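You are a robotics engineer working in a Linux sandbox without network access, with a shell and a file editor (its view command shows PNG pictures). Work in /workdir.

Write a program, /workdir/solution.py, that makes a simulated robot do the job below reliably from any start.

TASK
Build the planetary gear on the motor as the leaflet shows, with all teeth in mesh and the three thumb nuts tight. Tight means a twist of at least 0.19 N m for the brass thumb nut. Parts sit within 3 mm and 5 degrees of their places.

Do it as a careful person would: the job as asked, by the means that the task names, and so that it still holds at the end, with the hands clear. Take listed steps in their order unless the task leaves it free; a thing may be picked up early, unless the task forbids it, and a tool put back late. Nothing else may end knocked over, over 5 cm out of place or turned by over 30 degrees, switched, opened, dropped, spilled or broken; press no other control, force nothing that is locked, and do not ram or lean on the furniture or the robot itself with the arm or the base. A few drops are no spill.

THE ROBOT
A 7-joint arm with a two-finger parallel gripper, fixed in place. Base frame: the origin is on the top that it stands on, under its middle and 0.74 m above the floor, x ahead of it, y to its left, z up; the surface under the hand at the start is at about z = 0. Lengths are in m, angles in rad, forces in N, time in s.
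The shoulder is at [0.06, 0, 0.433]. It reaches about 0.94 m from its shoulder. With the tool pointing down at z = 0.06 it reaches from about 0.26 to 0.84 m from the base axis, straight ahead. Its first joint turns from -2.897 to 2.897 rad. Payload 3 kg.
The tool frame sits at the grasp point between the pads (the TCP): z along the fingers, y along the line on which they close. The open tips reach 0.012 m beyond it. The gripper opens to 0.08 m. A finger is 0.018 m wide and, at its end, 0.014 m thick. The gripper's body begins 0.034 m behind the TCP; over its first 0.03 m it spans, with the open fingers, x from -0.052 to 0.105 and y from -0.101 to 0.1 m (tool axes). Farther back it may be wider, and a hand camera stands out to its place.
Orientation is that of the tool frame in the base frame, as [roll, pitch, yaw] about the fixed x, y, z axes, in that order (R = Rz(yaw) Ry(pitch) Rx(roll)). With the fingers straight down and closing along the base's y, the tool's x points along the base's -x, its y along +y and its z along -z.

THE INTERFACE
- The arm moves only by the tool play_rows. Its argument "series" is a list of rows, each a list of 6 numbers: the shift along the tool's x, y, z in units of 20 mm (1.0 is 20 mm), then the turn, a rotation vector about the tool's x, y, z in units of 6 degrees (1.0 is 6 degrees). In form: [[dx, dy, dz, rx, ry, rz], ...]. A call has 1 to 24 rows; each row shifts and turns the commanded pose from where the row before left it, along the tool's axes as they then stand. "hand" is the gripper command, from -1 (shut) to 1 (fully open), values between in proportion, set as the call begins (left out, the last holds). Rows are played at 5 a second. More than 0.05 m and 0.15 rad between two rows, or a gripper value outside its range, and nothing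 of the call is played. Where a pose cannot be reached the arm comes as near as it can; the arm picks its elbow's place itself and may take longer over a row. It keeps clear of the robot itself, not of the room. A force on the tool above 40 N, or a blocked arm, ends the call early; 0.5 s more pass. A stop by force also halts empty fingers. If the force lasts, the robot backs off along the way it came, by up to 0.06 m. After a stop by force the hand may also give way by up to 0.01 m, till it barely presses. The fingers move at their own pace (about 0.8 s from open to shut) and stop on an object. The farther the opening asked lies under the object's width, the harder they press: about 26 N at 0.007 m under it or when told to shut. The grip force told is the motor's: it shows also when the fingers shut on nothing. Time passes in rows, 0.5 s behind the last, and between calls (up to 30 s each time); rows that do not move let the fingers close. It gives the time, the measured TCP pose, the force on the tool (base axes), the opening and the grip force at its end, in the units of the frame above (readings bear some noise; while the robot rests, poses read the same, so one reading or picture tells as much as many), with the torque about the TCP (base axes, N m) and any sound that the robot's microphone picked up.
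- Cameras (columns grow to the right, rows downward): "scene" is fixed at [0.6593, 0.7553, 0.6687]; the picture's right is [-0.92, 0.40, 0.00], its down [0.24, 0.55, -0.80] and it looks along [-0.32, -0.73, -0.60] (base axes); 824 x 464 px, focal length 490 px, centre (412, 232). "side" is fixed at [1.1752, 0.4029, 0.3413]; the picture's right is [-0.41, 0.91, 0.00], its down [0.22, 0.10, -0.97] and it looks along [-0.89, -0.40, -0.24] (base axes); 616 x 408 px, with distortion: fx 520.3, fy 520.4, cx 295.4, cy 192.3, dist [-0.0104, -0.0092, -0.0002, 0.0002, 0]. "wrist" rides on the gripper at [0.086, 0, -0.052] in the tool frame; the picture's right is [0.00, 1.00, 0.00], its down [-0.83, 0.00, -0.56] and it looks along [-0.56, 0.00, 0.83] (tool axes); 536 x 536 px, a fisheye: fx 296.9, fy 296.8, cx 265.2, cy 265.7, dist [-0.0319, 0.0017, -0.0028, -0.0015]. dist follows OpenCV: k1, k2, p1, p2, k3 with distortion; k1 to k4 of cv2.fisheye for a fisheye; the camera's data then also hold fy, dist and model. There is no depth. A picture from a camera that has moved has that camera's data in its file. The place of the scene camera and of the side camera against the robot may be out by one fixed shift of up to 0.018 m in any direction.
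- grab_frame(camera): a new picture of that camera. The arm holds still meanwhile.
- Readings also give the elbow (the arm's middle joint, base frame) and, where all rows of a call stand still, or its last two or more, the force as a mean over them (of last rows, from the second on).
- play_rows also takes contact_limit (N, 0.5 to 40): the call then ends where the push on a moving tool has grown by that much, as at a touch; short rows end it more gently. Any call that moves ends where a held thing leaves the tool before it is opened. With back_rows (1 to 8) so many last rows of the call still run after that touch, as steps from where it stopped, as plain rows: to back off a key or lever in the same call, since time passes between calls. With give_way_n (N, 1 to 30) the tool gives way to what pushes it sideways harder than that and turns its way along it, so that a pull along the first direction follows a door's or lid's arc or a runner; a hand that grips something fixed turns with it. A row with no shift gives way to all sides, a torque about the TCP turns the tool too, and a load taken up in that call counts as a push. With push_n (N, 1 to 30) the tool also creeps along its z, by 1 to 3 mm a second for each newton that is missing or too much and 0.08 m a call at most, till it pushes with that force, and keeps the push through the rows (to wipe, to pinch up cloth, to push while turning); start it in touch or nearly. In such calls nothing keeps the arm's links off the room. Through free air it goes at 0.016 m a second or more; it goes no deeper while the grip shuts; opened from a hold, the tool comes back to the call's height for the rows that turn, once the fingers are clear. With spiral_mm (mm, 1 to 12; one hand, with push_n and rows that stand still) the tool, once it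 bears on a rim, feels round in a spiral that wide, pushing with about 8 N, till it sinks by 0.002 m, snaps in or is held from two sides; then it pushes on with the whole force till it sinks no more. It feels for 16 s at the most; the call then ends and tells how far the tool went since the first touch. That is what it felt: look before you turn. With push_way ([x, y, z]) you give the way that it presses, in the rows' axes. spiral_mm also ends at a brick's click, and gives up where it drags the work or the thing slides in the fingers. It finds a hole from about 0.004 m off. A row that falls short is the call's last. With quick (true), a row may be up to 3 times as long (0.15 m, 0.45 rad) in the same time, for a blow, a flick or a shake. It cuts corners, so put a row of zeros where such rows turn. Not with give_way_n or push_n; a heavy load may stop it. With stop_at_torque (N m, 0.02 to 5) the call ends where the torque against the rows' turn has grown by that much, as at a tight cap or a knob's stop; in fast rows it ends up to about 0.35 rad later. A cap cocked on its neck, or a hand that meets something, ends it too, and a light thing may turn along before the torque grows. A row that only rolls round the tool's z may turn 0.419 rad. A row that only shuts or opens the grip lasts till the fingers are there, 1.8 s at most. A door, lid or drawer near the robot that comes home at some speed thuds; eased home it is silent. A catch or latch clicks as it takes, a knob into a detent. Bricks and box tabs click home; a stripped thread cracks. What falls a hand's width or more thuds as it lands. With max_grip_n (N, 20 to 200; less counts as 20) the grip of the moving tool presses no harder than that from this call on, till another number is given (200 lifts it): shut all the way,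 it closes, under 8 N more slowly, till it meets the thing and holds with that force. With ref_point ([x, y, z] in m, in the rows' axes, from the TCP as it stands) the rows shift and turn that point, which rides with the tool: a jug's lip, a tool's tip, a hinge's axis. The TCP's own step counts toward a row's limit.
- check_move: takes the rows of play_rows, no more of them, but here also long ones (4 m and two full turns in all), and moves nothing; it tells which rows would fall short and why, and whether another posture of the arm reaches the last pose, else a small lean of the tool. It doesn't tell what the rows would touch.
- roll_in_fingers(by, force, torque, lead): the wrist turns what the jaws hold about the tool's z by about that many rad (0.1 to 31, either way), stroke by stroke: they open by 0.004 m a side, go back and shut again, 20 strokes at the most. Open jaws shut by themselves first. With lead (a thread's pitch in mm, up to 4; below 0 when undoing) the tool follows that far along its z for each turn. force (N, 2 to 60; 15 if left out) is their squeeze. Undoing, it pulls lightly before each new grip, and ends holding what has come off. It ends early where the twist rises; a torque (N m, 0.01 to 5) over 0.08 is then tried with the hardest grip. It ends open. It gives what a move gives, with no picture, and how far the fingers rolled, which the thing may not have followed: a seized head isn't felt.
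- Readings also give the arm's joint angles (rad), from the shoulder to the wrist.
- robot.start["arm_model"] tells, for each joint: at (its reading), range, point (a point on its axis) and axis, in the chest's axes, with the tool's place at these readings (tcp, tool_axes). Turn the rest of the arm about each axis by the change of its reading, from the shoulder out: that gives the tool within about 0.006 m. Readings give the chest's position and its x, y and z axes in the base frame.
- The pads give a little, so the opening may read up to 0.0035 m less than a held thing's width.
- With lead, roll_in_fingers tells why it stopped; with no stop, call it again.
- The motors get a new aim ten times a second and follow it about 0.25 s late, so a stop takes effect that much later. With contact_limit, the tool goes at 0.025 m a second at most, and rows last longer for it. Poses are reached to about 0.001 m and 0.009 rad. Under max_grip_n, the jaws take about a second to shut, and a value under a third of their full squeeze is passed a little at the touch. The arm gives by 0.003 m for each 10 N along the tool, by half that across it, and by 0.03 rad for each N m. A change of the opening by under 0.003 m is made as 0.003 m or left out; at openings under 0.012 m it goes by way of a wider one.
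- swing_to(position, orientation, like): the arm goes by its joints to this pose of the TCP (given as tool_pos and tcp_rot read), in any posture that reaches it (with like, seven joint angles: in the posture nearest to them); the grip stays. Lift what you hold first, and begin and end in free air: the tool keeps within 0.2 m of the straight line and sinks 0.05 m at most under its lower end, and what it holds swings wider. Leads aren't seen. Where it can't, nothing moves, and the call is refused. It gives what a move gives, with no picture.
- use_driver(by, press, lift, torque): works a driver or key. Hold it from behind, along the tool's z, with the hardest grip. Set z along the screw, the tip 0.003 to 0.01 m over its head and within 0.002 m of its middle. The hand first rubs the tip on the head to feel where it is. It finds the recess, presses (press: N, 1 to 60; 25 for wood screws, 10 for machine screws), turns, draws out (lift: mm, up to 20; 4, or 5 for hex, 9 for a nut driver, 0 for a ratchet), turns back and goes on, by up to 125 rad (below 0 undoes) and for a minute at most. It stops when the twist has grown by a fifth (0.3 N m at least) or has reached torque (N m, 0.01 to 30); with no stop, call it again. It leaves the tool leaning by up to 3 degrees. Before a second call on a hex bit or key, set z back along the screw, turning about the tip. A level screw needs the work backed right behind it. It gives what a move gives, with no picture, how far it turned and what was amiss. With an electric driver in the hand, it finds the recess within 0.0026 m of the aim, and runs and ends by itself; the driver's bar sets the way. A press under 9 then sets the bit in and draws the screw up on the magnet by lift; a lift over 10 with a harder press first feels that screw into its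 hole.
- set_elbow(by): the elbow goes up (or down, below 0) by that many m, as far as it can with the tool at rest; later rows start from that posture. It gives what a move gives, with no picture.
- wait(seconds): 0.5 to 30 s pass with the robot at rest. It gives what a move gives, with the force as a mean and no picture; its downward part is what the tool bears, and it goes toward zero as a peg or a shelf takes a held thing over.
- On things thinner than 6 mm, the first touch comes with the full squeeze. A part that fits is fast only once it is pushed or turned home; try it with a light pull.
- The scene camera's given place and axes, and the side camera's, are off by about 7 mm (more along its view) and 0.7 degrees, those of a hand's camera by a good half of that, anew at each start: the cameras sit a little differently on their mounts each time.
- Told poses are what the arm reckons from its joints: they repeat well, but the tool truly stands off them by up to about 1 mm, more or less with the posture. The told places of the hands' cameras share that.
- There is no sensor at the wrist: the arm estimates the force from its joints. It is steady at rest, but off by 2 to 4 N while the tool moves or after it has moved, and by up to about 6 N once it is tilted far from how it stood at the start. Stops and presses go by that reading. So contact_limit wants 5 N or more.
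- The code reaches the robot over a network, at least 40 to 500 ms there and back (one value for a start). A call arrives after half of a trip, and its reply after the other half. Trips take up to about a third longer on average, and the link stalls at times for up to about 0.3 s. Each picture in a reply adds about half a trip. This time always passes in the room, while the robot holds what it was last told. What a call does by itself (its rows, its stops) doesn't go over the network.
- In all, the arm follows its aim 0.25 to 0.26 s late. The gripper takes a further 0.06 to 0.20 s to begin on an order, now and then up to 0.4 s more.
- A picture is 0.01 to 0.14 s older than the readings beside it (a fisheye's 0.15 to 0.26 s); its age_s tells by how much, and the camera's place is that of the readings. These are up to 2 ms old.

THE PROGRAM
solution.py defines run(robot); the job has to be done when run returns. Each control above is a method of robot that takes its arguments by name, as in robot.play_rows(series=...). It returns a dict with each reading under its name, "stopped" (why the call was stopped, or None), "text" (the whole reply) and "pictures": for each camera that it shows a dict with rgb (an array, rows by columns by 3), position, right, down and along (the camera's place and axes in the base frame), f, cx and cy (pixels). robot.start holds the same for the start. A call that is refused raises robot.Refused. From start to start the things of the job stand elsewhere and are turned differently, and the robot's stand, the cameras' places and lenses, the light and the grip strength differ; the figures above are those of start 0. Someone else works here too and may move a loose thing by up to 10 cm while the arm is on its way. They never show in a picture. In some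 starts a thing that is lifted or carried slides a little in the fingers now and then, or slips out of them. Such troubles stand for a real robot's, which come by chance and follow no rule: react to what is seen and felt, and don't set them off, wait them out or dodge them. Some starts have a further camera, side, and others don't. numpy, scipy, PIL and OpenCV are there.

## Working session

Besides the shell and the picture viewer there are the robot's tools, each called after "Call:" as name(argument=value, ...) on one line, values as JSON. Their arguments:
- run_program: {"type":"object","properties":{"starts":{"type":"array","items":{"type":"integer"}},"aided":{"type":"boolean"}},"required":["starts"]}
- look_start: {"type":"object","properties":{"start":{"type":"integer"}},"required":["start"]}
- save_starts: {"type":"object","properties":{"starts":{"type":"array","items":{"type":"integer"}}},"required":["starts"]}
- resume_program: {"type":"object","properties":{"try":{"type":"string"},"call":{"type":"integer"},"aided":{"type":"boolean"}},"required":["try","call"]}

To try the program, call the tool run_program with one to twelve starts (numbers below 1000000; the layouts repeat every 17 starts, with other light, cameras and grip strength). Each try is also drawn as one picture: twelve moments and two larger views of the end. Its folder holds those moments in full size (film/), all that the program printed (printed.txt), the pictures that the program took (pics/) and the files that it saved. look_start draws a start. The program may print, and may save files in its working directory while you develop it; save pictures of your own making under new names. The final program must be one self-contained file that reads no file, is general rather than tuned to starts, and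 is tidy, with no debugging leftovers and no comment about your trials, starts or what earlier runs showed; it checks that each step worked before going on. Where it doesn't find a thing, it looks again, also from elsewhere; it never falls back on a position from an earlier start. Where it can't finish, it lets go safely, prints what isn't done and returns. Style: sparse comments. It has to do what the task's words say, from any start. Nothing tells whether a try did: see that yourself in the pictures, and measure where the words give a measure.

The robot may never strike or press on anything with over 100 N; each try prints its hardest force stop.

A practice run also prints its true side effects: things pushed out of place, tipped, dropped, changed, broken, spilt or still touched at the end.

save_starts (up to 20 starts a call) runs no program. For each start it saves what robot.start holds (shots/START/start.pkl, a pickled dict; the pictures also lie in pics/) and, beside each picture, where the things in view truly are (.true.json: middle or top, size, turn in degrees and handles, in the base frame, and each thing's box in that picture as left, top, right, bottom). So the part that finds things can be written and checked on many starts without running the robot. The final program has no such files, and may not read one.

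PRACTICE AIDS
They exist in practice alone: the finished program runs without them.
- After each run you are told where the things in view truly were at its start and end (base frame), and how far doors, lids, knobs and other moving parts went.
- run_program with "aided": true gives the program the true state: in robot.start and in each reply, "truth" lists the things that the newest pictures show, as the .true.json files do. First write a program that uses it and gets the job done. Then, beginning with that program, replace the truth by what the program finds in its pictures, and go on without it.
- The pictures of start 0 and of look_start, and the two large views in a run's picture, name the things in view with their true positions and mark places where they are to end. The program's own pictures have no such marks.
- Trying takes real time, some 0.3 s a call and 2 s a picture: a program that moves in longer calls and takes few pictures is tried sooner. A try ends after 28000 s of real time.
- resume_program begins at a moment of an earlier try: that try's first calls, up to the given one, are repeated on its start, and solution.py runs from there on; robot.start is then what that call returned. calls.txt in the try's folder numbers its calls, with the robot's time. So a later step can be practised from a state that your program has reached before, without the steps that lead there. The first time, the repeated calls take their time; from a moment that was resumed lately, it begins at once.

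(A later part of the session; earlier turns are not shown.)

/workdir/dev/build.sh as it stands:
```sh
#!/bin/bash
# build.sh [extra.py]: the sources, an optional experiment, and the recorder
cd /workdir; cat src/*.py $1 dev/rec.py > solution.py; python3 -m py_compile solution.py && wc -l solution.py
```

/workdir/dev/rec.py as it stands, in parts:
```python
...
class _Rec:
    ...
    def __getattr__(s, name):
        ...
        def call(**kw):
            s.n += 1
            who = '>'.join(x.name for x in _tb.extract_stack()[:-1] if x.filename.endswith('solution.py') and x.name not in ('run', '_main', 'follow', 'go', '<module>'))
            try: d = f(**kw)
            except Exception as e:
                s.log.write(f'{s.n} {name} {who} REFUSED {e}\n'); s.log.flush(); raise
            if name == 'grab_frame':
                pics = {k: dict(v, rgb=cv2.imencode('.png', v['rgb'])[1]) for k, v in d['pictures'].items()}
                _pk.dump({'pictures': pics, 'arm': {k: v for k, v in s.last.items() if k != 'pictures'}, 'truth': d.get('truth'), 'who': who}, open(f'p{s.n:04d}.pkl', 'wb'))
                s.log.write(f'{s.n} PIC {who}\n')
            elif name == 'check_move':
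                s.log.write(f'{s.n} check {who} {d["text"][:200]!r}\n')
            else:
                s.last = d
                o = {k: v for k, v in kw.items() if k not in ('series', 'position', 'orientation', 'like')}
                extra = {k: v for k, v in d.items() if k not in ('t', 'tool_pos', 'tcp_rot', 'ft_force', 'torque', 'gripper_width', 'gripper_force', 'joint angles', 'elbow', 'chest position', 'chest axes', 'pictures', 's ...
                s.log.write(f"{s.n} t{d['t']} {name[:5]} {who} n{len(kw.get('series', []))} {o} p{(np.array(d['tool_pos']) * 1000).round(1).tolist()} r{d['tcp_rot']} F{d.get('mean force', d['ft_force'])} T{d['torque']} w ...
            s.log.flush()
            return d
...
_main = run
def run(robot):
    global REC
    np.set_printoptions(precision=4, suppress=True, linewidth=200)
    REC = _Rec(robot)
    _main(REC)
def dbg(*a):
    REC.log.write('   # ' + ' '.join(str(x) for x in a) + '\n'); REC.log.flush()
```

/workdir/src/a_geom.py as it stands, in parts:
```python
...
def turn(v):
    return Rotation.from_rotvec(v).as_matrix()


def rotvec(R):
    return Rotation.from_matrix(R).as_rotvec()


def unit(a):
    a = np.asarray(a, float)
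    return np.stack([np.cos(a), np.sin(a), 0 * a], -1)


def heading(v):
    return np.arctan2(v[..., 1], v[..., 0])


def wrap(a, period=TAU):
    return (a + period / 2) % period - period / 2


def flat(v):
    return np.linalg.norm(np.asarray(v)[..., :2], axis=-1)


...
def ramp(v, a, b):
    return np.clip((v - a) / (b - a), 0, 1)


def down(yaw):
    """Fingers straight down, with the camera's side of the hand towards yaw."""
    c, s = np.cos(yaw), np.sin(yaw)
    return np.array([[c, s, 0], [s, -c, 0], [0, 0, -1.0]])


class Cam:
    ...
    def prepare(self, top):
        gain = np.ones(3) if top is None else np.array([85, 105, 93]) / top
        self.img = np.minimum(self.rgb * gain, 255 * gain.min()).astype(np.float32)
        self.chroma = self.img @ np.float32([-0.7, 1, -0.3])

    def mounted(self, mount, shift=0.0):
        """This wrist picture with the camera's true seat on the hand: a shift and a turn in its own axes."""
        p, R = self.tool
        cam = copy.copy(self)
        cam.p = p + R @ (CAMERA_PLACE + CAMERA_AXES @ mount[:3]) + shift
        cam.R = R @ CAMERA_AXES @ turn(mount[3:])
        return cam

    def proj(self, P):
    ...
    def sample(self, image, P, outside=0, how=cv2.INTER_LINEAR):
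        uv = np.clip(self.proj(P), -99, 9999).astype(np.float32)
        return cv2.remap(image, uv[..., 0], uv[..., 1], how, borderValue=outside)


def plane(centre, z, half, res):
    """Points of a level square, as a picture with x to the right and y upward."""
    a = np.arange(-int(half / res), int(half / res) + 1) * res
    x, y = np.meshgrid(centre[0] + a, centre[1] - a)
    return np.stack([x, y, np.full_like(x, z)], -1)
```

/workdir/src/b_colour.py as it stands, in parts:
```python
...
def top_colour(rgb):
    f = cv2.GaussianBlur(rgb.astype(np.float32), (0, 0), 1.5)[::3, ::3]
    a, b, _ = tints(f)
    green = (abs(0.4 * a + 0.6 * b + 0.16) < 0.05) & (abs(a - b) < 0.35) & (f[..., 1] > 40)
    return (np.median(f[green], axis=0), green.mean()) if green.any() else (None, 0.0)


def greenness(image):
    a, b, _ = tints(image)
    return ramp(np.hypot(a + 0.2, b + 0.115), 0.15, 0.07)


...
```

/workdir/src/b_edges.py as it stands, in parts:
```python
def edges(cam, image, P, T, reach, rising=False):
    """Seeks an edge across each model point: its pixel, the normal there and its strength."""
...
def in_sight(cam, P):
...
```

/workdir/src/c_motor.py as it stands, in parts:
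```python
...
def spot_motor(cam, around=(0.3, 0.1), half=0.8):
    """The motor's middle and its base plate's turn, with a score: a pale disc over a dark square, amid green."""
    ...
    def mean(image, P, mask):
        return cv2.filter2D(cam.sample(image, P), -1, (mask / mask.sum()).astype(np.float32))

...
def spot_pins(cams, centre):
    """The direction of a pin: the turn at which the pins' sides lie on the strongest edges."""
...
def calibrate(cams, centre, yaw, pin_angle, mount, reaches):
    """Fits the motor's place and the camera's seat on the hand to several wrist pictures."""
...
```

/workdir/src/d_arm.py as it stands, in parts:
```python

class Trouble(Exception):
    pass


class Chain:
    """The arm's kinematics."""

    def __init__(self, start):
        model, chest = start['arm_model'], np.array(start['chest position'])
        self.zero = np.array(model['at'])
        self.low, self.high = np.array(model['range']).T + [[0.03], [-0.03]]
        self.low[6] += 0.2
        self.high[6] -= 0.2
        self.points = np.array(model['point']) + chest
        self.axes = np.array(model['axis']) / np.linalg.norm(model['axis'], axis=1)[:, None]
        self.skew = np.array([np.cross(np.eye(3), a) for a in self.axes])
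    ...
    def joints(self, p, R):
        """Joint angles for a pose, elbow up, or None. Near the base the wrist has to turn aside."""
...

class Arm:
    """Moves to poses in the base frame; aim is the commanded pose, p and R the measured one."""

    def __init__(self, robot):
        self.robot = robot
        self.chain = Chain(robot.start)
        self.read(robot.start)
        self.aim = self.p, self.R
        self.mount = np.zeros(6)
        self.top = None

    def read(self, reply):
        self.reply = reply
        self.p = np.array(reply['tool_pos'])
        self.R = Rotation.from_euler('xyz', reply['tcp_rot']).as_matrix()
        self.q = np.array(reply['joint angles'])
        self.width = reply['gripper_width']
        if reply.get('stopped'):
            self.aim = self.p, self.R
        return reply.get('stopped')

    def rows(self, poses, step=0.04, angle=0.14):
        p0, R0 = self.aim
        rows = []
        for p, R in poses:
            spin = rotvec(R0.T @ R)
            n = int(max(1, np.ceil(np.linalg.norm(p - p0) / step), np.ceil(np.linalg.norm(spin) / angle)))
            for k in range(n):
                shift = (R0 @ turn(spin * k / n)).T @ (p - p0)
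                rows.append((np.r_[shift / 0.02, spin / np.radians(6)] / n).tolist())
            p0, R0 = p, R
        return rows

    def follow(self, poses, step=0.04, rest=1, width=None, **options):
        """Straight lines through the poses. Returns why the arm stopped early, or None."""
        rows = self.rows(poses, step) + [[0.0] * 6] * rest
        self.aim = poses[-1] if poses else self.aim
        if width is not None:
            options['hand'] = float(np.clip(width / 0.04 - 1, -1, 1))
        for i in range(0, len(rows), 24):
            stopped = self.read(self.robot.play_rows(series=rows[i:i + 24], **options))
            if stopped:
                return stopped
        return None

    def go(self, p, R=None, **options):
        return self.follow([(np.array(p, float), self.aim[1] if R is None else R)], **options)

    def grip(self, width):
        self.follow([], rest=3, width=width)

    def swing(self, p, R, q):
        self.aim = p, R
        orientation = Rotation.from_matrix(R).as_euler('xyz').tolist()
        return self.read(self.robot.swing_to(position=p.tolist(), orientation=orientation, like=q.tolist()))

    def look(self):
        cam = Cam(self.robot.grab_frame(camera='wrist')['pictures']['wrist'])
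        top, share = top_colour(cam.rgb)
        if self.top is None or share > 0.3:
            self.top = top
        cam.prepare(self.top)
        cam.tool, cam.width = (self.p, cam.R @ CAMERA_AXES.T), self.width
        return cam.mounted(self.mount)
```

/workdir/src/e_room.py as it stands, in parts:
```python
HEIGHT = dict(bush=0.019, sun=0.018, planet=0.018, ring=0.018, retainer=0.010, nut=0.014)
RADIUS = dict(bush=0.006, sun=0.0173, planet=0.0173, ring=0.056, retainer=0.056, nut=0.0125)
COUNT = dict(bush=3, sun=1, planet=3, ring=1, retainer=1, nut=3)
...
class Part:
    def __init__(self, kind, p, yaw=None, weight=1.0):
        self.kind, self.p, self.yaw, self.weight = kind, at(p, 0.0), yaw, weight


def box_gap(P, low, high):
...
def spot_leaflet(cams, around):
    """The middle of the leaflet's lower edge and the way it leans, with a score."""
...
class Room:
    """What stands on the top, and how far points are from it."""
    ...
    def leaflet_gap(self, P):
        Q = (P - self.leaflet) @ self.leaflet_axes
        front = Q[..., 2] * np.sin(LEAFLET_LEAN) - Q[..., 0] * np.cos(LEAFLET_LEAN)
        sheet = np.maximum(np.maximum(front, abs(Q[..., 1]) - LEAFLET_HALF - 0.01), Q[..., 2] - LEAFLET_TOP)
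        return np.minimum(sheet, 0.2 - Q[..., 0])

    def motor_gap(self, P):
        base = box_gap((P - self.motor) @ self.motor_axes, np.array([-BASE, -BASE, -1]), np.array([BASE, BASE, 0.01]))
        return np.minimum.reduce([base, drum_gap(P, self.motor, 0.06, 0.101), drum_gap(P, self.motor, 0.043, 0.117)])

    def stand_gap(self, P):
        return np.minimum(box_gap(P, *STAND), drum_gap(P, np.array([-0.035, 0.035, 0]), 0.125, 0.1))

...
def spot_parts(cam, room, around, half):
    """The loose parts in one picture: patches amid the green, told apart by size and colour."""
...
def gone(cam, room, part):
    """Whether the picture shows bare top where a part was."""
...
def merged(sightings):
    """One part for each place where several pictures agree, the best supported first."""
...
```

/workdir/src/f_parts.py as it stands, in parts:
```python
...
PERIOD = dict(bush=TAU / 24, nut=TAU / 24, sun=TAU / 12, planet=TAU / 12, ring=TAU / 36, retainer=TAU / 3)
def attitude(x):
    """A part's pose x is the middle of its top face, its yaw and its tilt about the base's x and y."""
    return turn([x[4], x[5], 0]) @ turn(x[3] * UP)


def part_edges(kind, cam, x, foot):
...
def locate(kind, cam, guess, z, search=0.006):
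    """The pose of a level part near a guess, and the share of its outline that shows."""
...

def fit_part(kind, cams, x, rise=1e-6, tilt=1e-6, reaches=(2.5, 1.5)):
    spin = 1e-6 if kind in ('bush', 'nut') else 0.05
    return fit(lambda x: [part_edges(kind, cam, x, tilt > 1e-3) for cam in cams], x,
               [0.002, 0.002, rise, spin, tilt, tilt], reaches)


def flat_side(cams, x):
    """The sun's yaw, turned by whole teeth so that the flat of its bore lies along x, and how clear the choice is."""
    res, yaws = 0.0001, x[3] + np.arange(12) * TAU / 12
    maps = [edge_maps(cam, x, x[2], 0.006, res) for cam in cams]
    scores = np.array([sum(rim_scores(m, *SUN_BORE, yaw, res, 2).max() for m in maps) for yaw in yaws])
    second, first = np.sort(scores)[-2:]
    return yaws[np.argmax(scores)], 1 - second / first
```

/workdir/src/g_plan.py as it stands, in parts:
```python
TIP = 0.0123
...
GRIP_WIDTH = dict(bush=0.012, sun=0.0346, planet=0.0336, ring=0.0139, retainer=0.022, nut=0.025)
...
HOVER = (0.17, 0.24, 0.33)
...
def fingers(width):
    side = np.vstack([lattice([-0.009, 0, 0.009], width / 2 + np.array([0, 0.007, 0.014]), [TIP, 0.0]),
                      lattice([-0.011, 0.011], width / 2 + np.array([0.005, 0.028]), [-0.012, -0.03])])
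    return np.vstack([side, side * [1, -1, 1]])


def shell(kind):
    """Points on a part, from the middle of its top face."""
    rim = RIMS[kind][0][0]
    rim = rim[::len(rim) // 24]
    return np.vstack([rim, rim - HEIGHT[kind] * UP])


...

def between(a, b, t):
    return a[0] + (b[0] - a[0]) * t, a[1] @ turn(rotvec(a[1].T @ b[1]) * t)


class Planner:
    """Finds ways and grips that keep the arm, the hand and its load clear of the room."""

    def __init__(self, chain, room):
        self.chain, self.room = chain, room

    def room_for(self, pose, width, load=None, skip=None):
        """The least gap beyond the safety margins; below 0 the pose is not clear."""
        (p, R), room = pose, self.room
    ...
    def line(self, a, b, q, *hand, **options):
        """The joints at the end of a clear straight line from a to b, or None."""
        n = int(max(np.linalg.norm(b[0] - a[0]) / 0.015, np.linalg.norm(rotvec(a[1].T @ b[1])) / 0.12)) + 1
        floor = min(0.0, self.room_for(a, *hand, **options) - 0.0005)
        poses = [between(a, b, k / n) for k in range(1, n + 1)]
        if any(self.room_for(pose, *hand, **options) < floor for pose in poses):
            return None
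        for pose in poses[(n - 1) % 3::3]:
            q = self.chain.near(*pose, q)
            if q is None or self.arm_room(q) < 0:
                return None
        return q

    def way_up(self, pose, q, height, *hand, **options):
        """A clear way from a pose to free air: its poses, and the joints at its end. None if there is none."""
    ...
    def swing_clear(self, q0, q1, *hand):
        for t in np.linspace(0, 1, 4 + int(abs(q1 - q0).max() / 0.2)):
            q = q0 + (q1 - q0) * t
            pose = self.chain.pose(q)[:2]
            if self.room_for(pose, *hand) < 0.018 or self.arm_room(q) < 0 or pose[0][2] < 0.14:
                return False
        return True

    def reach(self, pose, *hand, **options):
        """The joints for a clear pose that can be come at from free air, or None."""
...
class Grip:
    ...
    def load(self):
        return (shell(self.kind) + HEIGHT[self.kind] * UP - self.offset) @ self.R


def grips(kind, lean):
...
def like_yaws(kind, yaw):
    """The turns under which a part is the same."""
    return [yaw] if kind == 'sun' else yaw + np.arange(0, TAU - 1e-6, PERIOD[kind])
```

```bash
cd /workdir; cat > solution.py <<'E'
import numpy as np
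def run(robot):
    Z = [[0.0] * 6]
    def nut():
        T = robot.grab_frame(camera='scene')['truth']
        T = T['things'] if isinstance(T, dict) else T
        return [t['yaw'] for t in T if 'nut' in t['name'] and t['centre'][2] > 0.05]
    def roll(a, step=0.4, rest=0, **kw):
        n = int(np.ceil(abs(a) / step))
        return robot.play_rows(series=[[0, 0, 0, 0, 0, np.degrees(a / n) / 6]] * n + Z * rest, **kw)
    def say(tag, r, look=True):
        print(tag, round(np.degrees(r['tcp_rot'][2])), 'z', r['tool_pos'][2], 'F', r['ft_force'], 'T', r['torque'], 'w', r['gripper_width'], nut() if look else '', (r['stopped'] or '')[:40], flush=True)
    roll(-0.5)
    say('shut', robot.play_rows(series=Z * 3, hand=-1))
    say('r', roll(2.0, 0.2))
    robot.play_rows(series=Z * 3, hand=-0.15); roll(-2.0); robot.play_rows(series=Z * 3, hand=-1)
    for k in range(10):
        say('s', roll(0.1, 0.05))
    say('fast', roll(0.8))
    robot.play_rows(series=Z * 3, hand=-0.15); roll(-1.8); say('shut', robot.play_rows(series=Z * 3, hand=-1))
    for k in range(3):
        say('fast', roll(0.6, 0.3))
    robot.play_rows(series=Z * 3, hand=-0.15); say('shut', robot.play_rows(series=Z * 3, hand=-1), 0)
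    for k in range(8):
        r = robot.play_rows(series=[[0, 0, -0.05, 0, 0, 0]] * 2)
        say('up', r, 0)
        if r['stopped']: break
        if k in (2, 5): say('wait', robot.wait(seconds=3), 0)
    say('open', robot.play_rows(series=Z * 3, hand=-0.15))
E
```

```text
(no output)
```

Call:
resume_program(try="runs/014_start9", call=305, aided=true)

```text
start 9: the program ran to its end; ended at 749 s after 54 calls; force stops 0; side effects: none; picture: runs/017_start9/film.png
truly, at the start (base frame, m): sun gear middle [0.689, 0.002, 0.009], turned 167.0 degrees; ring gear middle [0.307, 0.119, 0.009], turned 62.0 degrees; retainer middle [0.146, -0.24, 0.005], turned -152.0 degrees; brass bush middle [0.816, 0.011, 0.01], turned 141.0 degrees; planet gear middle [0.508, -0.18, 0.009], turned -49.0 degrees; brass bush middle [0.789, -0.106, 0.01], turned 172.0 degrees; planet gear middle [0.582, 0.087, 0.009], turned 50.0 degrees; brass bush middle [0.777, -0.047, 0.01], turned -97.0 degrees; planet gear middle [0.635, -0.093, 0.009], turned 129.0 degrees; brass thumb nut middle [0.758, 0.145, 0.007], turned -111.0 degrees; brass thumb nut middle [0.572, -0.012, 0.007], turned -70.0 degrees; brass thumb nut middle [0.486, 0.126, 0.007], turned 147.0 degrees; leaflet middle [0.38, 0.312, 0.133], turned -2.0 degrees
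truly, at the end (base frame, m): sun gear middle [0.615, -0.023, 0.009], turned -136.0 degrees; ring gear middle [0.4, -0.026, 0.081], turned 70.0 degrees; retainer middle [0.4, -0.016, 0.096], turned 0.0 degrees; planet gear middle [0.399, 0.005, 0.081], turned 73.0 degrees; brass bush middle [0.819, -0.046, 0.01], turned 38.0 degrees; planet gear middle [0.374, -0.04, 0.081], turned 75.0 degrees; planet gear middle [0.426, -0.041, 0.081], turned 106.0 degrees; brass thumb nut middle [0.758, 0.145, 0.007], turned -111.0 degrees; brass thumb nut middle [0.4, 0.005, 0.108], turned 14.0 degrees; brass thumb nut middle [0.486, 0.126, 0.007], turned 147.0 degrees; leaflet middle [0.38, 0.312, 0.133], turned -2.0 degrees
shut 57 z 0.1162 F [0.9, 0.3, -1.8] T [0.0, -0.19, -0.1] w 0.0236 [163.0] 
r 2 z 0.1154 F [-6.4, -0.4, -1.0] T [0.47, -0.02, -0.16] w 0.0236 [108.0] 
s 111 z 0.1164 F [-4.4, -2.5, -1.8] T [0.15, 0.13, -0.09] w 0.0236 [101.0] 
s 105 z 0.1164 F [-2.9, -1.8, -1.8] T [0.05, 0.09, -0.03] w 0.0236 [96.0] 
s 99 z 0.1163 F [-5.4, -2.5, -2.0] T [0.13, -0.14, -0.14] w 0.0236 [90.0] 
s 94 z 0.1163 F [-3.3, -0.7, -1.0] T [0.05, 0.25, 0.03] w 0.0236 [84.0] 
s 88 z 0.1163 F [-5.4, -2.2, -0.1] T [0.16, -0.01, -0.09] w 0.0236 [78.0] 
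s 82 z 0.1163 F [-2.9, -1.4, 0.9] T [0.14, 0.14, 0.01] w 0.0236 [72.0] 
s 76 z 0.1163 F [-2.3, -0.3, -0.6] T [-0.14, 0.35, 0.09] w 0.0236 [66.0] 
s 71 z 0.1162 F [-4.7, -2.1, -0.4] T [0.19, -0.01, 0.03] w 0.0236 [61.0] 
s 65 z 0.1162 F [-4.0, -1.1, -1.1] T [0.07, 0.26, 0.06] w 0.0236 [55.0] 
s 59 z 0.1162 F [-4.9, -2.3, -0.6] T [0.12, 0.08, 0.02] w 0.0236 [49.0] 
fast 14 z 0.1158 F [0.8, 2.9, 0.3] T [-0.31, 0.0, 0.14] w 0.024 [15.0] 
shut 116 z 0.116 F [-4.3, 1.4, -1.9] T [-0.16, 0.15, 0.04] w 0.0236 [14.0] 
fast 83 z 0.1159 F [-3.8, -0.1, 0.5] T [0.05, 0.23, 0.34] w 0.0236 [14.0] 
fast 48 z 0.1158 F [-7.6, 2.6, 2.4] T [-0.04, 0.06, 0.29] w 0.024 [14.0] 
fast 14 z 0.1157 F [-1.9, 0.6, 0.5] T [-0.04, -0.06, -0.07] w 0.024 [14.0] 
shut 13 z 0.1156 F [-2.2, 2.7, 3.1] T [-0.38, 0.06, -0.17] w 0.024  
up 13 z 0.1156 F [-1.0, 1.2, -4.5] T [-0.06, 0.18, -0.19] w 0.024  
up 13 z 0.1156 F [-0.6, 0.7, -10.4] T [-0.07, 0.05, -0.25] w 0.024  
up 13 z 0.1157 F [0.8, -0.1, -19.8] T [-0.09, 0.04, -0.17] w 0.024  
wait 13 z 0.1159 F [-0.2, 0.7, -22.2] T [-0.21, 0.07, -0.07] w 0.024  
up 13 z 0.1164 F [0.6, -0.3, -25.0] T [-0.16, 0.04, -0.14] w 0.024  
up 13 z 0.1181 F [0.6, -1.8, -28.2] T [0.08, -0.1, -0.16] w 0.024  
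up 13 z 0.1203 F [0.7, -0.5, -27.0] T [-0.12, -0.06, -0.19] w 0.024  
wait 13 z 0.1206 F [0.7, -0.1, -25.4] T [-0.15, -0.08, -0.18] w 0.0238  
up 13 z 0.1219 F [-0.6, -0.5, -28.0] T [-0.14, -0.18, -0.16] w 0.0236  
up 13 z 0.1241 F [1.0, -1.0, -29.3] T [-0.12, 0.1, -0.14] w 0.0236  
open 13 z 0.1242 F [-3.0, 0.7, -0.6] T [0.03, -0.09, -0.11] w 0.0344 [14.0]
```

```bash
cd /workdir; grep -oE "'[a-z ]+': " runs/014_start9/log.txt | sort | uniq -c; grep -E '^(141|178) ' runs/014_start9/log.txt | grep -oE "\{'stops.*" | cut -c1-600; grep -E '^141 ' runs/014_start9/log.txt | cut -c100-420
```

```text
      9 'by': 
      9 'fingers rolled': 
      9 'force': 
     36 'hand': 
      1 'heard': 
      9 'lead': 
    211 'stops so far': 
      9 'strokes': 
      9 'torque': 
{'stops so far': '2, the hardest at 40 N', 'stopped in row 4': "the force on the tool changed by as much as was asked; the commanded pose now lies on the row's line, as far along as the tool got"}
1.1, -1.5] T[0.06, -0.14, -0.05] w0.0 g26.4 the held thing left the tool; the commanded pose is now the measured one {'heard': 'thud', 'stops so far': '1, the hardest at 40 N'}
```

```bash
cd /workdir; python3 - <<'E'
s=open('src/d_arm.py').read()
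s=s.replace('''class Trouble(Exception):
    pass
''','''class Trouble(Exception):
    """The job cannot go on."""


class Slipped(Exception):
    """The part has left the fingers."""


def between(a, b, t):
    return a[0] + (b[0] - a[0]) * t, a[1] @ turn(rotvec(a[1].T @ b[1]) * t)


def apart(a, b):
    return np.linalg.norm(b[0] - a[0]), np.linalg.norm(rotvec(a[1].T @ b[1]))
''')
s=s[:s.index("class Arm:")]+'''class Arm:
    """Moves to poses in the base frame; aim is the commanded pose, p and R the measured one."""

    def __init__(self, robot):
        self.robot = robot
        self.chain = Chain(robot.start)
        self.held = self.top = None
        self.mount = np.zeros(6)
        self.read(robot.start)
        self.aim = self.p, self.R

    def read(self, reply):
        self.p = np.array(reply['tool_pos'])
        self.R = Rotation.from_euler('xyz', reply['tcp_rot']).as_matrix()
        self.q = np.array(reply['joint angles'])
        self.width = reply['gripper_width']
        self.force, self.torque = np.array(reply['ft_force']), np.array(reply['torque'])
        if reply.get('stopped'):
            self.aim = self.p, self.R
        if self.held and self.width < self.held.width - 0.004:
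            held, self.held = self.held, None
            raise Slipped(held.pose((self.p, self.R)))
        return reply.get('stopped')

    def follow(self, poses, step=0.04, angle=0.14, rest=1, width=None, **options):
        """Straight lines through the poses. Returns why the arm stopped early, or None."""
        way = [self.aim]
        for pose in poses:
            start = way[-1]
            n = int(max(1, *np.ceil(np.divide(apart(start, pose), (step, angle)))))
            way += [between(start, pose, (k + 1) / n) for k in range(n)]
        way += way[-1:] * rest
        if width is not None:
            options['hand'] = float(np.clip(width / 0.04 - 1, -1, 1))
        for i in range(0, len(way) - 1, 24):
            leg = way[i:i + 25]
            rows = [np.r_[a[1].T @ (b[0] - a[0]) / 0.02, rotvec(a[1].T @ b[1]) / np.radians(6)].tolist()
                    for a, b in zip(leg, leg[1:])]
            self.aim = leg[-1]
            stopped = self.read(self.robot.play_rows(series=rows, **options))
            if stopped and "row's line" in stopped:
                line = [between(a, b, t) for a, b in zip(leg, leg[1:]) for t in np.linspace(0, 1, 9)]
                self.aim = min(line, key=lambda pose: np.linalg.norm(pose[0] - self.p))
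            if stopped:
                return stopped
        return None

    def go(self, p, R=None, **options):
        return self.follow([(np.array(p, float), self.aim[1] if R is None else R)], **options)

    def feel(self, **options):
        """Presses on along the tool, feeling round for the hole."""
        self.follow([], rest=2, **options)
        self.aim = self.p, self.R

    def shut(self):
        self.follow([], rest=3, width=0.0, max_grip_n=GRIP_FORCE)

    def open(self, width):
        self.held = None
        for _ in range(4):
            self.follow([], rest=3, width=width)
            if abs(self.width - width) < 0.0032:
                return
        raise Trouble('the fingers do not open')

    def swing(self, p, R, q):
        orientation = Rotation.from_matrix(R).as_euler('xyz').tolist()
        try:
            reply = self.robot.swing_to(position=p.tolist(), orientation=orientation, like=q.tolist())
        except self.robot.Refused as refusal:
            return str(refusal) or 'refused'
        self.aim = p, R
        return self.read(reply)

    def look(self):
        cam = Cam(self.robot.grab_frame(camera='wrist')['pictures']['wrist'])
        top, share = top_colour(cam.rgb)
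        if self.top is None or share > 0.3:
            self.top = top
        cam.prepare(self.top)
        cam.tool, cam.width = (self.p, cam.R @ CAMERA_AXES.T), self.width
        return cam.mounted(self.mount)
'''
s=s.replace("\n\nclass Trouble","\n\nGRIP_FORCE = 42\n\n\nclass Trouble",1)
open('src/d_arm.py','w').write(s)
s=open('src/g_plan.py').read()
a=s.index("def between("); b=s.index("class Planner")
s=s[:a]+s[b:]
s=s.replace("n = int(max(np.linalg.norm(b[0] - a[0]) / 0.015, np.linalg.norm(rotvec(a[1].T @ b[1])) / 0.12)) + 1","n = int(np.divide(apart(a, b), (0.015, 0.12)).max()) + 1")
open('src/g_plan.py','w').write(s)
E
cat > src/h_bench.py <<'E'


LEANS = (0, -0.15, 0.15, -0.3, 0.3, -0.4, 0.4, -0.5, 0.5, -0.58, 0.6, 0.75)
PLAY = 0.012


class Held:
    """A part in the fingers, in the tool's axes."""

    def __init__(self, kind, x, tool, width=None):
        p, R = tool
        self.kind, self.width = kind, width
        self.p, self.A = R.T @ (x[:3] - p), R.T @ attitude(x)
        self.load = self.p + shell(kind) @ self.A.T

    def pose(self, tool):
        p, R = tool
        A = R @ self.A
        return np.r_[p + R @ self.p, heading(A[:, 0]), -A[1, 2], A[0, 2]]

    def tool(self, p, z, yaw):
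        """The tool pose that holds the part level, with its underside at z."""
        R = turn(yaw * UP) @ self.A.T
        return at(p, z + HEIGHT[self.kind]) - R @ self.p, R


class Bench:
    """Looks the top over, and moves about on it."""

    def __init__(self, robot):
        self.robot, self.arm = robot, Arm(robot)
        self.room = self.plan = self.centre = self.pins = None
        self.overviews = []

    def travel(self, pose, skip=None):
        """Brings the tool to a clear pose. Returns whether it got there."""
        arm, plan = self.arm, self.plan
        hand = arm.width, arm.held and arm.held.load
        q = arm.chain.joints(*pose)
        if q is None:
            return False
        if np.linalg.norm(pose[0] - arm.p) < 0.15:
            end = plan.line(arm.aim, pose, arm.q, *hand, skip=skip)
            if end is not None and abs(end - q).max() < 0.3 and abs(end - arm.q).max() < 0.8:
                return not arm.follow([pose], step=0.02) and self.arrived()
        for height in HOVER:
            up = plan.way_up(arm.aim, arm.q, height, *hand, skip=skip)
            over = up and plan.way_up(pose, q, height, *hand, skip=skip)
            if not over or not (plan.swing_clear(up[1], over[1], *hand) or height == HOVER[-1]):
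                continue
            if len(up[0]) > 1 and arm.follow(up[0][1:], step=0.03, rest=0):
                return False
            if arm.held:
                arc = [arm.chain.pose(k)[:2] for k in np.linspace(arm.q, over[1], 8)[1:-1]]
                arm.follow(arc + over[0][-1:], step=0.025, rest=0)
            if not arm.swing(*over[0][-1], over[1]):
                return not arm.follow(over[0][-2::-1], step=0.03) and self.arrived()
        return False

    def arrived(self):
        return np.less(apart((self.arm.p, self.arm.R), self.arm.aim), (0.003, 0.03)).all()

    def view(self, pose):
        """A picture from this pose, if it is clear and within reach."""
        if self.plan.reach(pose, self.arm.width) is not None and self.travel(pose):
            return self.arm.look()
        return None

    def find_motor(self):
        arm = self.arm
        scene = Cam(self.robot.start['pictures']['scene'])
        scene.prepare(top_colour(scene.rgb)[0])
        _, centre, _ = spot_motor(scene)
        arm.follow([(at(arm.p, max(arm.p[2], 0.35)), arm.R), (at(centre, 0.35), arm.R)], rest=0)
        cams = []
        for yaw in np.radians([90, 180, 270, 360]):
            pose = at(centre, 0.35), down(heading(centre - arm.chain.shoulder) + yaw)
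            q = arm.chain.joints(*pose)
            if q is not None and not (arm.swing(*pose, q) or arm.follow([])):
                cams.append(arm.look())
        for cam in cams:
            cam.prepare(arm.top)
        score, centre, yaw = max((spot_motor(cam, centre, 0.25) for cam in cams), key=lambda found: found[0])
        dbg('motor', score, centre, yaw)
        return cams, centre, yaw

    def survey(self):
        arm = self.arm
        cams, centre, yaw = self.find_motor()
        centre, yaw, _, arm.mount, share = calibrate(cams, centre, yaw, None, arm.mount, (8, 5, 3, 2))
        score, leaflet, back = spot_leaflet([cam.mounted(arm.mount) for cam in cams], centre)
        dbg('high', centre, yaw, share, 'leaflet', score, leaflet, back)
        self.room = Room(centre, yaw, leaflet, back)
        self.plan = Planner(arm.chain, self.room)
        ahead = heading(centre - arm.chain.shoulder)
        aside = [(at(centre + 0.16 * unit(ahead + s * 1.3), 0.34), down(ahead + np.pi + s * 0.9)) for s in (1, -1)]
        cams += filter(None, map(self.view, aside))
        near = [(at(centre - 0.015 * unit(a), 0.15), down(a)) for a in ahead + np.radians(np.arange(360, 89, -45))]
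        close = list(filter(None, map(self.view, near)))
        centre, yaw, _, arm.mount, _ = calibrate(cams + close, centre, yaw, None, arm.mount, (6, 3))
        pin = spot_pins([cam.mounted(arm.mount) for cam in close], centre)
        centre, yaw, pin, arm.mount, share = calibrate(cams + close, centre, yaw, pin, arm.mount, (3, 2, 1.5))
        pins = pin + np.arange(3) * TAU / 3
        self.pins = np.roll(pins, -np.argmin(abs(wrap(pins - yaw, TAU / 4))))
        self.room.motor = self.centre = centre
        dbg('close', len(close), centre, np.degrees(yaw), np.degrees(self.pins), arm.mount, share)
        self.overviews = [cam.mounted(arm.mount) for cam in cams]
        self.chart(self.overviews, centre, 0.62)

    def chart(self, cams, around, half):
        """Brings the list of loose parts up to date with what these pictures show."""
        room = self.room
        found = merged([part for cam in cams for part in spot_parts(cam, room, around, half)])
        room.parts = [s for s in room.parts if not any(gone(cam, room, s) for cam in cams)]
        for part in found:
            if all(flat(part.p - s.p) > 0.018 for s in room.parts):
                room.parts.append(part)
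                dbg('new', part.kind, part.p[:2], round(part.weight))

    def view_poses(self, p, low):
        """Poses from which the camera looks down on p, the steepest first."""
        ahead = heading(p - self.arm.chain.shoulder)
        yaws = ahead + np.pi + np.radians([0, 30, -30, 60, -60, 90, -90, 120, -120, 150, -150, 180])
        for height, slant, lean in ((low, 0.25, 0), (low, 0.6, 0), (low + 0.06, 0.3, 0), (low + 0.06, 0.7, 0),
                                    (low + 0.06, 0.5, 0.3), (low + 0.14, 0.5, 0), (low + 0.14, 0.8, 0.3)):
            for yaw in yaws:
                R = down(yaw) @ turn([0, lean, 0])
                eye = at(p, height) + height * np.tan(slant) * unit(yaw)
                sight = np.linspace(eye, at(p, 0.02), 12)
                if self.room.motor_gap(sight).min() > 0.012 and self.room.leaflet_gap(sight).min() > 0.012:
                    yield eye - R @ CAMERA_PLACE, R

    def views(self, p, low, count):
        """Pictures of p from different sides."""
        sides = []
        for pose in self.view_poses(p, low):
            if all(flat(pose[1][:, 0] - side) > 1.2 for side in sides):
                cam = self.view(pose)
                if cam:
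                    yield cam
                    sides.append(pose[1][:, 0])
                if len(sides) == count:
                    return

    def look_round(self, p):
        self.chart(list(self.views(p, 0.28, 2)), p, 0.3)

    def inspect(self, part):
        """Looks at a part from above and notes its place and turn. Returns whether it is there."""
        kind, cams = part.kind, []
        for cam in self.views(part.p, 0.17 if RADIUS[kind] > 0.03 else 0.115, 3):
            self.chart([cam], part.p, 0.13)
            if part not in self.room.parts:
                return False
            x, share = locate(kind, cam, part.p, HEIGHT[kind], 0.014)
            dbg('inspect', kind, part.p[:2], x, share)
            if share > 0.5:
                cams.append(cam)
                part.p, part.yaw, clear = at(x, 0.0), x[3], 1.0
                if kind == 'sun':
                    part.yaw, clear = flat_side(cams, x)
                    dbg('flat', np.degrees(part.yaw), clear)
                if clear > 0.1:
                    break
        return bool(cams)
E
cat > src/i_job.py <<'E'


SEAT = dict(bush=DECK, sun=DECK, planet=DECK, ring=DECK, retainer=DECK + 0.019, nut=DECK + 0.029)
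ENTRY = dict(bush=PIN_TOP, sun=0.0885, planet=0.091, ring=0.090, retainer=PIN_TOP, nut=PIN_TOP)
TWISTS = dict(sun=[4, -4, 8, -8], planet=[2, -2, 4, -4, 7, -7, 10, -10], ring=[0.6, -0.6, 1.2, -1.2, 2, -2, 3, -3],
              retainer=[0.7, -0.7, 1.5, -1.5])
ABOVE = 0.124
PITCH = 0.001
TIGHT = 0.19


class Hands(Bench):
    """Takes parts from the top and sets them down."""

    def choose_grip(self, part, fits):
        """The best grip that is clear on the top; fits tells whether a grip can also set the part in its place."""
        plan, width = self.plan, GRIP_WIDTH[part.kind]
        for lean in LEANS:
            options = []
            for grip in grips(part.kind, lean):
                final = grip.final and fits(grip)
                for yaw in like_yaws(part.kind, part.yaw):
                    pose = grip.pose(part.p, yaw)
                    gap = plan.room_for(pose, width + PLAY, skip=part)
                    away = abs(wrap(heading(pose[1][:, 0]) - heading(self.arm.R[:, 0])))
                    if gap >= 0:
                        options.append((0.05 * away - 30 * min(gap, 0.015) - final, final, grip, yaw, pose))
            for _, final, grip, yaw, pose in sorted(options, key=lambda o: o[0]):
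                q = plan.reach(pose, width + PLAY, skip=part)
                if q is not None and plan.way_up(pose, q, HOVER[0], width, grip.load(), skip=part):
                    return grip, yaw, final
        return None

    def take(self, part, grip, yaw):
        """Grips a part and lifts it a little. Returns whether it is in the fingers."""
        arm, kind, width = self.arm, part.kind, GRIP_WIDTH[part.kind]
        arm.open(width + PLAY)
        p, R = grip.pose(part.p, yaw)
        way = self.plan.way_up((p, R), arm.chain.joints(p, R), HOVER[0], width + PLAY, skip=part)[0]
        if not self.travel(way[1], part):
            return False
        x, share = locate(kind, arm.look(), part.p, HEIGHT[kind], 0.004)
        dbg('before', x, share)
        if share < 0.35:
            return False
        yaw += wrap(x[3] - yaw, PERIOD[kind]) * (kind not in ('bush', 'nut'))
        p, R = grip.pose(x, yaw)
        if not arm.follow([(way[1][0] + p - way[0][0], R), (p, R)], step=0.004, contact_limit=8):
            self.close_on(kind, np.r_[x[:3], yaw, 0, 0], p)
        if arm.held:
            self.room.parts.remove(part)
        arm.go(way[1][0], step=0.01)
        return bool(arm.held)

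    def close_on(self, kind, x, p):
        """Shuts the fingers on a part at x and notes how it sits in them, or opens again."""
        arm = self.arm
        arm.shut()
        cam = arm.look()
        x[:2] += arm.R[:2, 1] * ((arm.p - p) @ arm.R[:, 1])
        x, share = fit_part(kind, [cam], x, reaches=(4, 2.5, 1.5))
        dbg('gripped', x, share, arm.width)
        if abs(arm.width - GRIP_WIDTH[kind] + 0.001) < 0.0025 and share > 0.3:
            arm.held = Held(kind, x, cam.tool, arm.width)
        else:
            arm.open(GRIP_WIDTH[kind] + PLAY)

    def check_hold(self):
        """Measures anew how the part sits in the fingers. Returns whether it is still held well."""
        arm, held = self.arm, self.arm.held
        cam = arm.look()
        x0 = held.pose(cam.tool)
        x, share = fit_part(held.kind, [cam], x0)
        if share < 0.6 or flat(x - x0) > 0.0005:
            slides = np.outer(np.arange(-0.004, 0.0091, 0.0005), [0, 0, -1, 0, 0, 0])
            start = max(x0 + slides, key=lambda x: agreement(held.kind, cam, x))
            x, share = fit_part(held.kind, [cam], start, shift=0.0002, rise=0.002, tilt=0.01, reaches=(4, 2.5, 1.5))
        dbg('in hand', (x - x0) * 1000, share)
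        if share < 0.45:
            return False
        arm.held = Held(held.kind, x, cam.tool, held.width)
        return arm.held.p[2] < TIP - 0.003 and flat(x[4:]) < 0.08

    def free_places(self, kind):
        """Bare spots of the top with room all round them, the best first."""
        room = self.room
        P = plane(self.centre, 0.0, 0.4, 0.02)
        green = np.max([in_sight(cam, P) * cam.sample(greenness(cv2.blur(cam.img, (3, 3))), P) for cam in self.overviews], 0)
        bare = cv2.blur(green.astype(np.float32), (9, 9)) > 0.9
        free = np.min([room.motor_gap(P) - 0.06, room.leaflet_gap(P) - 0.1, room.stand_gap(P) - 0.1,
                       0.14 - abs(flat(P - self.arm.chain.shoulder) - 0.45)]
                      + [flat(P - s.p) - RADIUS[s.kind] - 0.02 for s in room.parts], 0) - RADIUS[kind]
        cost = 0.1 * flat(P - self.centre) - np.minimum(free, 0.04) + ~bare
        return P.reshape(-1, 3)[np.argsort(cost.ravel())[:30]]

    def set_down(self):
        """Sets the held part down where it can be taken from any side."""
        arm, held = self.arm, self.arm.held
        for p in self.free_places(held.kind):
            for yaw in held.pose(arm.aim)[3] + np.radians([0, 45, -45, 90, -90, 135, -135, 180]):
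                low, R = held.tool(p, 0.0, yaw)
                if self.plan.reach((low, R), arm.width + PLAY, held.load) is None or not self.travel((low + 0.03 * UP, R)):
                    continue
                if not arm.go(low + 0.01 * UP, step=0.005, rest=0, contact_limit=8):
                    arm.go(low - 0.001 * UP, step=0.001, contact_limit=6)
                arm.open(arm.width + PLAY)
                arm.go(low + 0.03 * UP, step=0.01)
                self.room.parts.append(Part(held.kind, p))
                return
        raise Trouble(f'there is no free place for the {held.kind}')

    def search(self, kind):
        """The loose parts of a kind; if none is known, the top is searched."""
        spots = [self.centre + r * unit(a) for r in (0.2, 0.4) for a in np.arange(6) * TAU / 6 + 2.6 * r]
        spots = [p for p in spots if self.room.leaflet_gap(p) > 0.02 and 0.2 < flat(p) < 0.9]
        for p in spots + [None]:
            parts = [s for s in self.room.parts if s.kind == kind]
            if parts:
                return sorted(parts, key=lambda s: (s.tries, flat(s.p - self.centre)))
            if p is not None:
                self.look_round(p)
        raise Trouble(f'no {kind} is to be found')

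    def fetch(self, kind, fits):
        """Takes a part of this kind with a grip that fits its place on the motor."""
        for _ in range(12):
            part = self.search(kind)[0]
            part.tries += 1
            if not self.inspect(part):
                if part in self.room.parts:
                    self.room.parts.remove(part)
                self.look_round(part.p)
                continue
            choice = self.choose_grip(part, fits)
            if choice and self.take(part, *choice[:2]):
                if choice[2]:
                    return
                self.set_down()
        raise Trouble(f'no {kind} can be taken')


class Job(Hands):
    """Mounts the parts on the motor."""

    def __init__(self, robot):
        super().__init__(robot)
        self.phase = dict(sun=[], planet=[])

    def place(self, kind, n):
        """Where the n-th part of a kind belongs, and the turns that it may have there."""
        pin = self.pins[n]
        p = self.centre + PIN_CIRCLE * unit(pin) * (COUNT[kind] == 3)
        if kind == 'sun':
            return p, [pin]
        if kind == 'planet':
            return p, pin - TAU / 24 - self.phase['sun'][-1] + np.array([np.pi, 0])
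        if kind == 'ring':
            return p, self.pins + TAU / 6 + np.mean(self.phase['planet']) / 3
        return p, self.pins if kind == 'retainer' else [pin + np.pi, pin]

    def way_in(self, held, p, yaws):
        """The turn for which the hand is clear of the leaflet and within reach over the place, or None."""
        options = []
        for yaw in yaws:
            q = self.plan.reach(held.tool(p, ABOVE, yaw), GRIP_WIDTH[held.kind], held.load)
            if q is not None:
                options.append((abs(q[4]) + 0.1 * len(options), yaw))
        return min(options)[1] if options else None

    def height(self):
        """The height of the held part's underside."""
        return self.arm.held.pose((self.arm.p, self.arm.R))[2] - HEIGHT[self.arm.held.kind]

    def line_up(self, p, z, yaw):
        """Lowers the held part to z in free air, steering out the arm's slack."""
        arm, trim = self.arm, np.zeros(6)
        for level in np.r_[z + 0.007, z + 0.004, z + 0.002, z + 0.001, z]:
            goal = arm.held.tool(p, level, yaw)
            if arm.go(goal[0] + trim[:3], turn(trim[3:]) @ goal[1], step=0.003, rest=0, contact_limit=8):
                return
            trim += 0.6 * np.r_[at(goal[0] - arm.p, 0), rotvec(goal[1] @ arm.R.T)]
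        dbg('lined up', (goal[0] - arm.p) * 1000, rotvec(goal[1] @ arm.R.T))

    def sink(self, z):
        """Lowers the held part to z, or until it is held up. Returns whether it got there."""
        arm = self.arm
        for _ in range(8):
            before = self.height()
            goal = max(z, before - 0.013)
            step = 0.0006 if before > ENTRY[arm.held.kind] - 0.002 else 0.001
            held_up = arm.go(arm.aim[0] - (before - goal) * UP, step=step, rest=0, contact_limit=8) or arm.force[2] > 7
            dbg('sink', round(self.height() * 1000, 1), bool(held_up))
            if held_up:
                arm.go(at(arm.p, arm.p[2] + 0.0003) + at(arm.p - arm.aim[0], 0) / 2, rest=0)
            if self.height() < z + 0.0008:
                return True
            if held_up and self.height() > before - 0.0003:
                return False
        return False

    def insert(self, p, yaw):
        """Works the held part down to its seat. Returns whether it got there."""
        arm, kind = self.arm, self.arm.held.kind
        low = SEAT[kind] + 0.0008
        if self.sink(low):
            return True
        for twist in [None] + TWISTS.get(kind, []) + [None]:
            dbg('twist', twist)
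            if twist is None:
                arm.feel(push_n=8, spiral_mm=1.5)
            else:
                x = arm.held.pose((arm.p, arm.R))
                arm.follow([(arm.aim[0] + 0.0012 * UP, arm.aim[1]),
                            arm.held.tool(p, self.height() + 0.0012, yaw + np.radians(twist))], angle=0.05, rest=0)
            if self.sink(low):
                return True
        return False

    def judge(self, kind, p):
        """The pose of the part at this place of the motor, seated or not; None if there is none."""
        arm = self.arm
        arm.go(at(arm.aim[0], max(arm.aim[0][2], 0.145)), step=0.015)
        cam = arm.look()
        x, share = locate(kind, cam, p, SEAT[kind] + HEIGHT[kind], 0.002)
        dbg('placed', kind, (x[:2] - p[:2]) * 1000, share)
        return x if share > 0.5 and flat(x - np.r_[p, 0, 0, 0]) < 0.0017 else None

    def screw(self, p, yaw):
        """Runs the held nut down its pin."""
        arm = self.arm
        self.sink(PIN_TOP - 0.002)
        grip = arm.held.tool(p, SEAT['nut'], yaw)
        arm.held = None
        left = (arm.p[2] - grip[0][2]) / PITCH * TAU + 3
        for k in range(6):
            reply = self.robot.roll_in_fingers(by=float(min(max(left, 3), 19)), force=20 if k == 0 else GRIP_FORCE, torque=0.3, lead=PITCH * 1000)
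            arm.read(reply)
            arm.aim = arm.p, arm.R
            left -= reply['fingers rolled']
            if left < 0.5:
                break
        return grip

    def tighten(self, grip):
        """Turns the nut on with the hardest grip until the pads slide. Returns the twist felt."""
        arm, twists = self.arm, []
        arm.open(GRIP_WIDTH['nut'] + PLAY)
        p, R = grip
        start = p, turn(0.6 * UP) @ R
        self.travel((p + 0.025 * UP, start[1]))
        for shut in (False, True, True):
            arm.follow([start], step=0.005, angle=0.3, contact_limit=10 ) if not twists else arm.follow([start], angle=0.14)
            if shut:
                arm.shut()
            twists.append([])
            for a in np.arange(0.45, -0.7, -0.15):
                arm.follow([(p, turn(a * UP) @ R)], angle=0.08, rest=0)
                twists[-1].append(arm.torque[2])
            if shut:
                arm.open(GRIP_WIDTH['nut'] + PLAY)
        dbg('twists', np.array(twists).tolist())

    def mount(self, kind, n):
        arm = self.arm
        p, yaws = self.place(kind, n)

        def fits(grip):
            return self.way_in(Held(kind, np.r_[0, 0, HEIGHT[kind], 0, 0, 0], grip.pose((0, 0), 0)), p, yaws) is not None

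        for _ in range(8):
            try:
                self.fetch(kind, fits)
                yaw = self.way_in(arm.held, p, yaws)
                if yaw is None or not self.travel(arm.held.tool(p, ABOVE, yaw)) or not self.check_hold():
                    self.set_down()
                    continue
                self.line_up(p, ENTRY[kind] + 0.002, yaw)
                if kind == 'nut':
                    self.tighten(self.screw(p, yaw))
                elif not self.insert(p, yaw):
                    arm.go(arm.held.tool(p, ABOVE, yaw)[0], step=0.005)
                    self.set_down()
                    continue
                else:
                    arm.open(arm.width + 0.008)
            except Slipped as slip:
                dbg('slipped', slip.args[0])
                arm.go(arm.p + 0.03 * UP, step=0.01)
                self.look_round(slip.args[0])
                continue
            x = self.judge(kind, p)
            if x is not None:
                if kind in self.phase:
                    self.phase[kind].append(wrap(x[3] - self.pins[n] - (kind == 'planet') * TAU / 24, TAU / 12))
                    dbg('phase', np.degrees(self.phase[kind]))
                return
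            raise Trouble(f'the {kind} is not in its place')
        raise Trouble(f'the {kind} does not go on')


def run(robot):
    job = Job(robot)
    job.survey()
    for kind in COUNT:
        for n in range(COUNT[kind]):
            dbg('=====', kind, n)
            job.mount(kind, n)
E
python3 - <<'E'
s=open('src/f_parts.py').read()
s=s.replace('''def fit_part(kind, cams, x, rise=1e-6, tilt=1e-6, reaches=(2.5, 1.5)):''','''def agreement(kind, cam, x):
    """How well the outline of a part at x lies on the picture's edges."""
    _, P, T, _, seen = part_edges(kind, cam, x, True)
    seen &= in_sight(cam, P)
    uv, _, strength = edges(cam, cam.img, P, T, 2.0)
    return (np.exp(-flat(uv - cam.proj(P)) ** 2) * ramp(strength, 4, 16))[seen].sum() / max(seen.sum(), 20)


def fit_part(kind, cams, x, shift=0.002, rise=1e-6, tilt=1e-6, reaches=(2.5, 1.5)):''').replace("[0.002, 0.002, rise,","[shift, shift, rise,")
open('src/f_parts.py','w').write(s)
s=open('src/e_room.py').read()
s=s.replace("at(p, 0.0), yaw, weight\n","at(p, 0.0), yaw, weight\n        self.tries = 0\n")
open('src/e_room.py','w').write(s)
s=open('src/h_bench.py').read()
s=s.replace("arm.held and arm.held.load","arm.held.load if arm.held else None")
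open('src/h_bench.py','w').write(s)
s=open('dev/rec.py').read()
s=s.replace("'truth', 'mean force')","'truth', 'mean force', 'stops so far')").replace("not k.startswith('joints allow')","not k.startswith(('joints allow', 'stopped in'))")
s=s.replace("    _main(REC)","""    try: _main(REC)
    except Exception as e:
        REC.log.write('   # EXC ' + _tb.format_exc().replace('\\n', '\\n   #   ') + '\\n'); REC.log.flush(); print('EXC', repr(e))""")
open('dev/rec.py','w').write(s)
E
dev/build.sh; python3 -m pyflakes solution.py 2>&1 | head
```

```text
1381 solution.py
python3.13: No module named pyflakes
```

```bash
cd /workdir; python3 - <<'E'
s=open('src/i_job.py').read()
s=s.replace("""            if held_up:
                arm.go(at(arm.p, arm.p[2] + 0.0003) + at(arm.p - arm.aim[0], 0) / 2, rest=0)
""","""            if arm.force[2] > 7:
                arm.go(at(arm.aim[0], arm.p[2]), rest=0)
""")
open('src/i_job.py','w').write(s)
E
dev/build.sh; cat > dev/names.py <<'E'
import ast,builtins,sys
t=ast.parse(open('/workdir/solution.py').read())
defined=set(dir(builtins))
for n in ast.walk(t):
    if isinstance(n,(ast.FunctionDef,ast.ClassDef)): defined.add(n.name)
    elif isinstance(n,ast.arg): defined.add(n.arg)
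    elif isinstance(n,ast.Name) and isinstance(n.ctx,ast.Store): defined.add(n.id)
    elif isinstance(n,ast.alias): defined.add(n.asname or n.name)
    elif isinstance(n,ast.ExceptHandler) and n.name: defined.add(n.name)
used={n.id for n in ast.walk(t) if isinstance(n,ast.Name) and isinstance(n.ctx,ast.Load)}
attrs={n.attr for n in ast.walk(t) if isinstance(n,ast.Attribute)}
print('undefined',used-defined)
print('unused',{n.name for n in ast.walk(t) if isinstance(n,(ast.FunctionDef,ast.ClassDef)) and n.name not in used|attrs and not n.name.startswith('__')}|{x.id for n in t.body if isinstance(n,ast.Assign) for g in n.targets for x in ast.walk(g) if isinstance(x,ast.Name) and x.id not in used})
E
python3 dev/names.py
```

```text
1381 solution.py
undefined set()
unused {'TIGHT', 'hit'}
```

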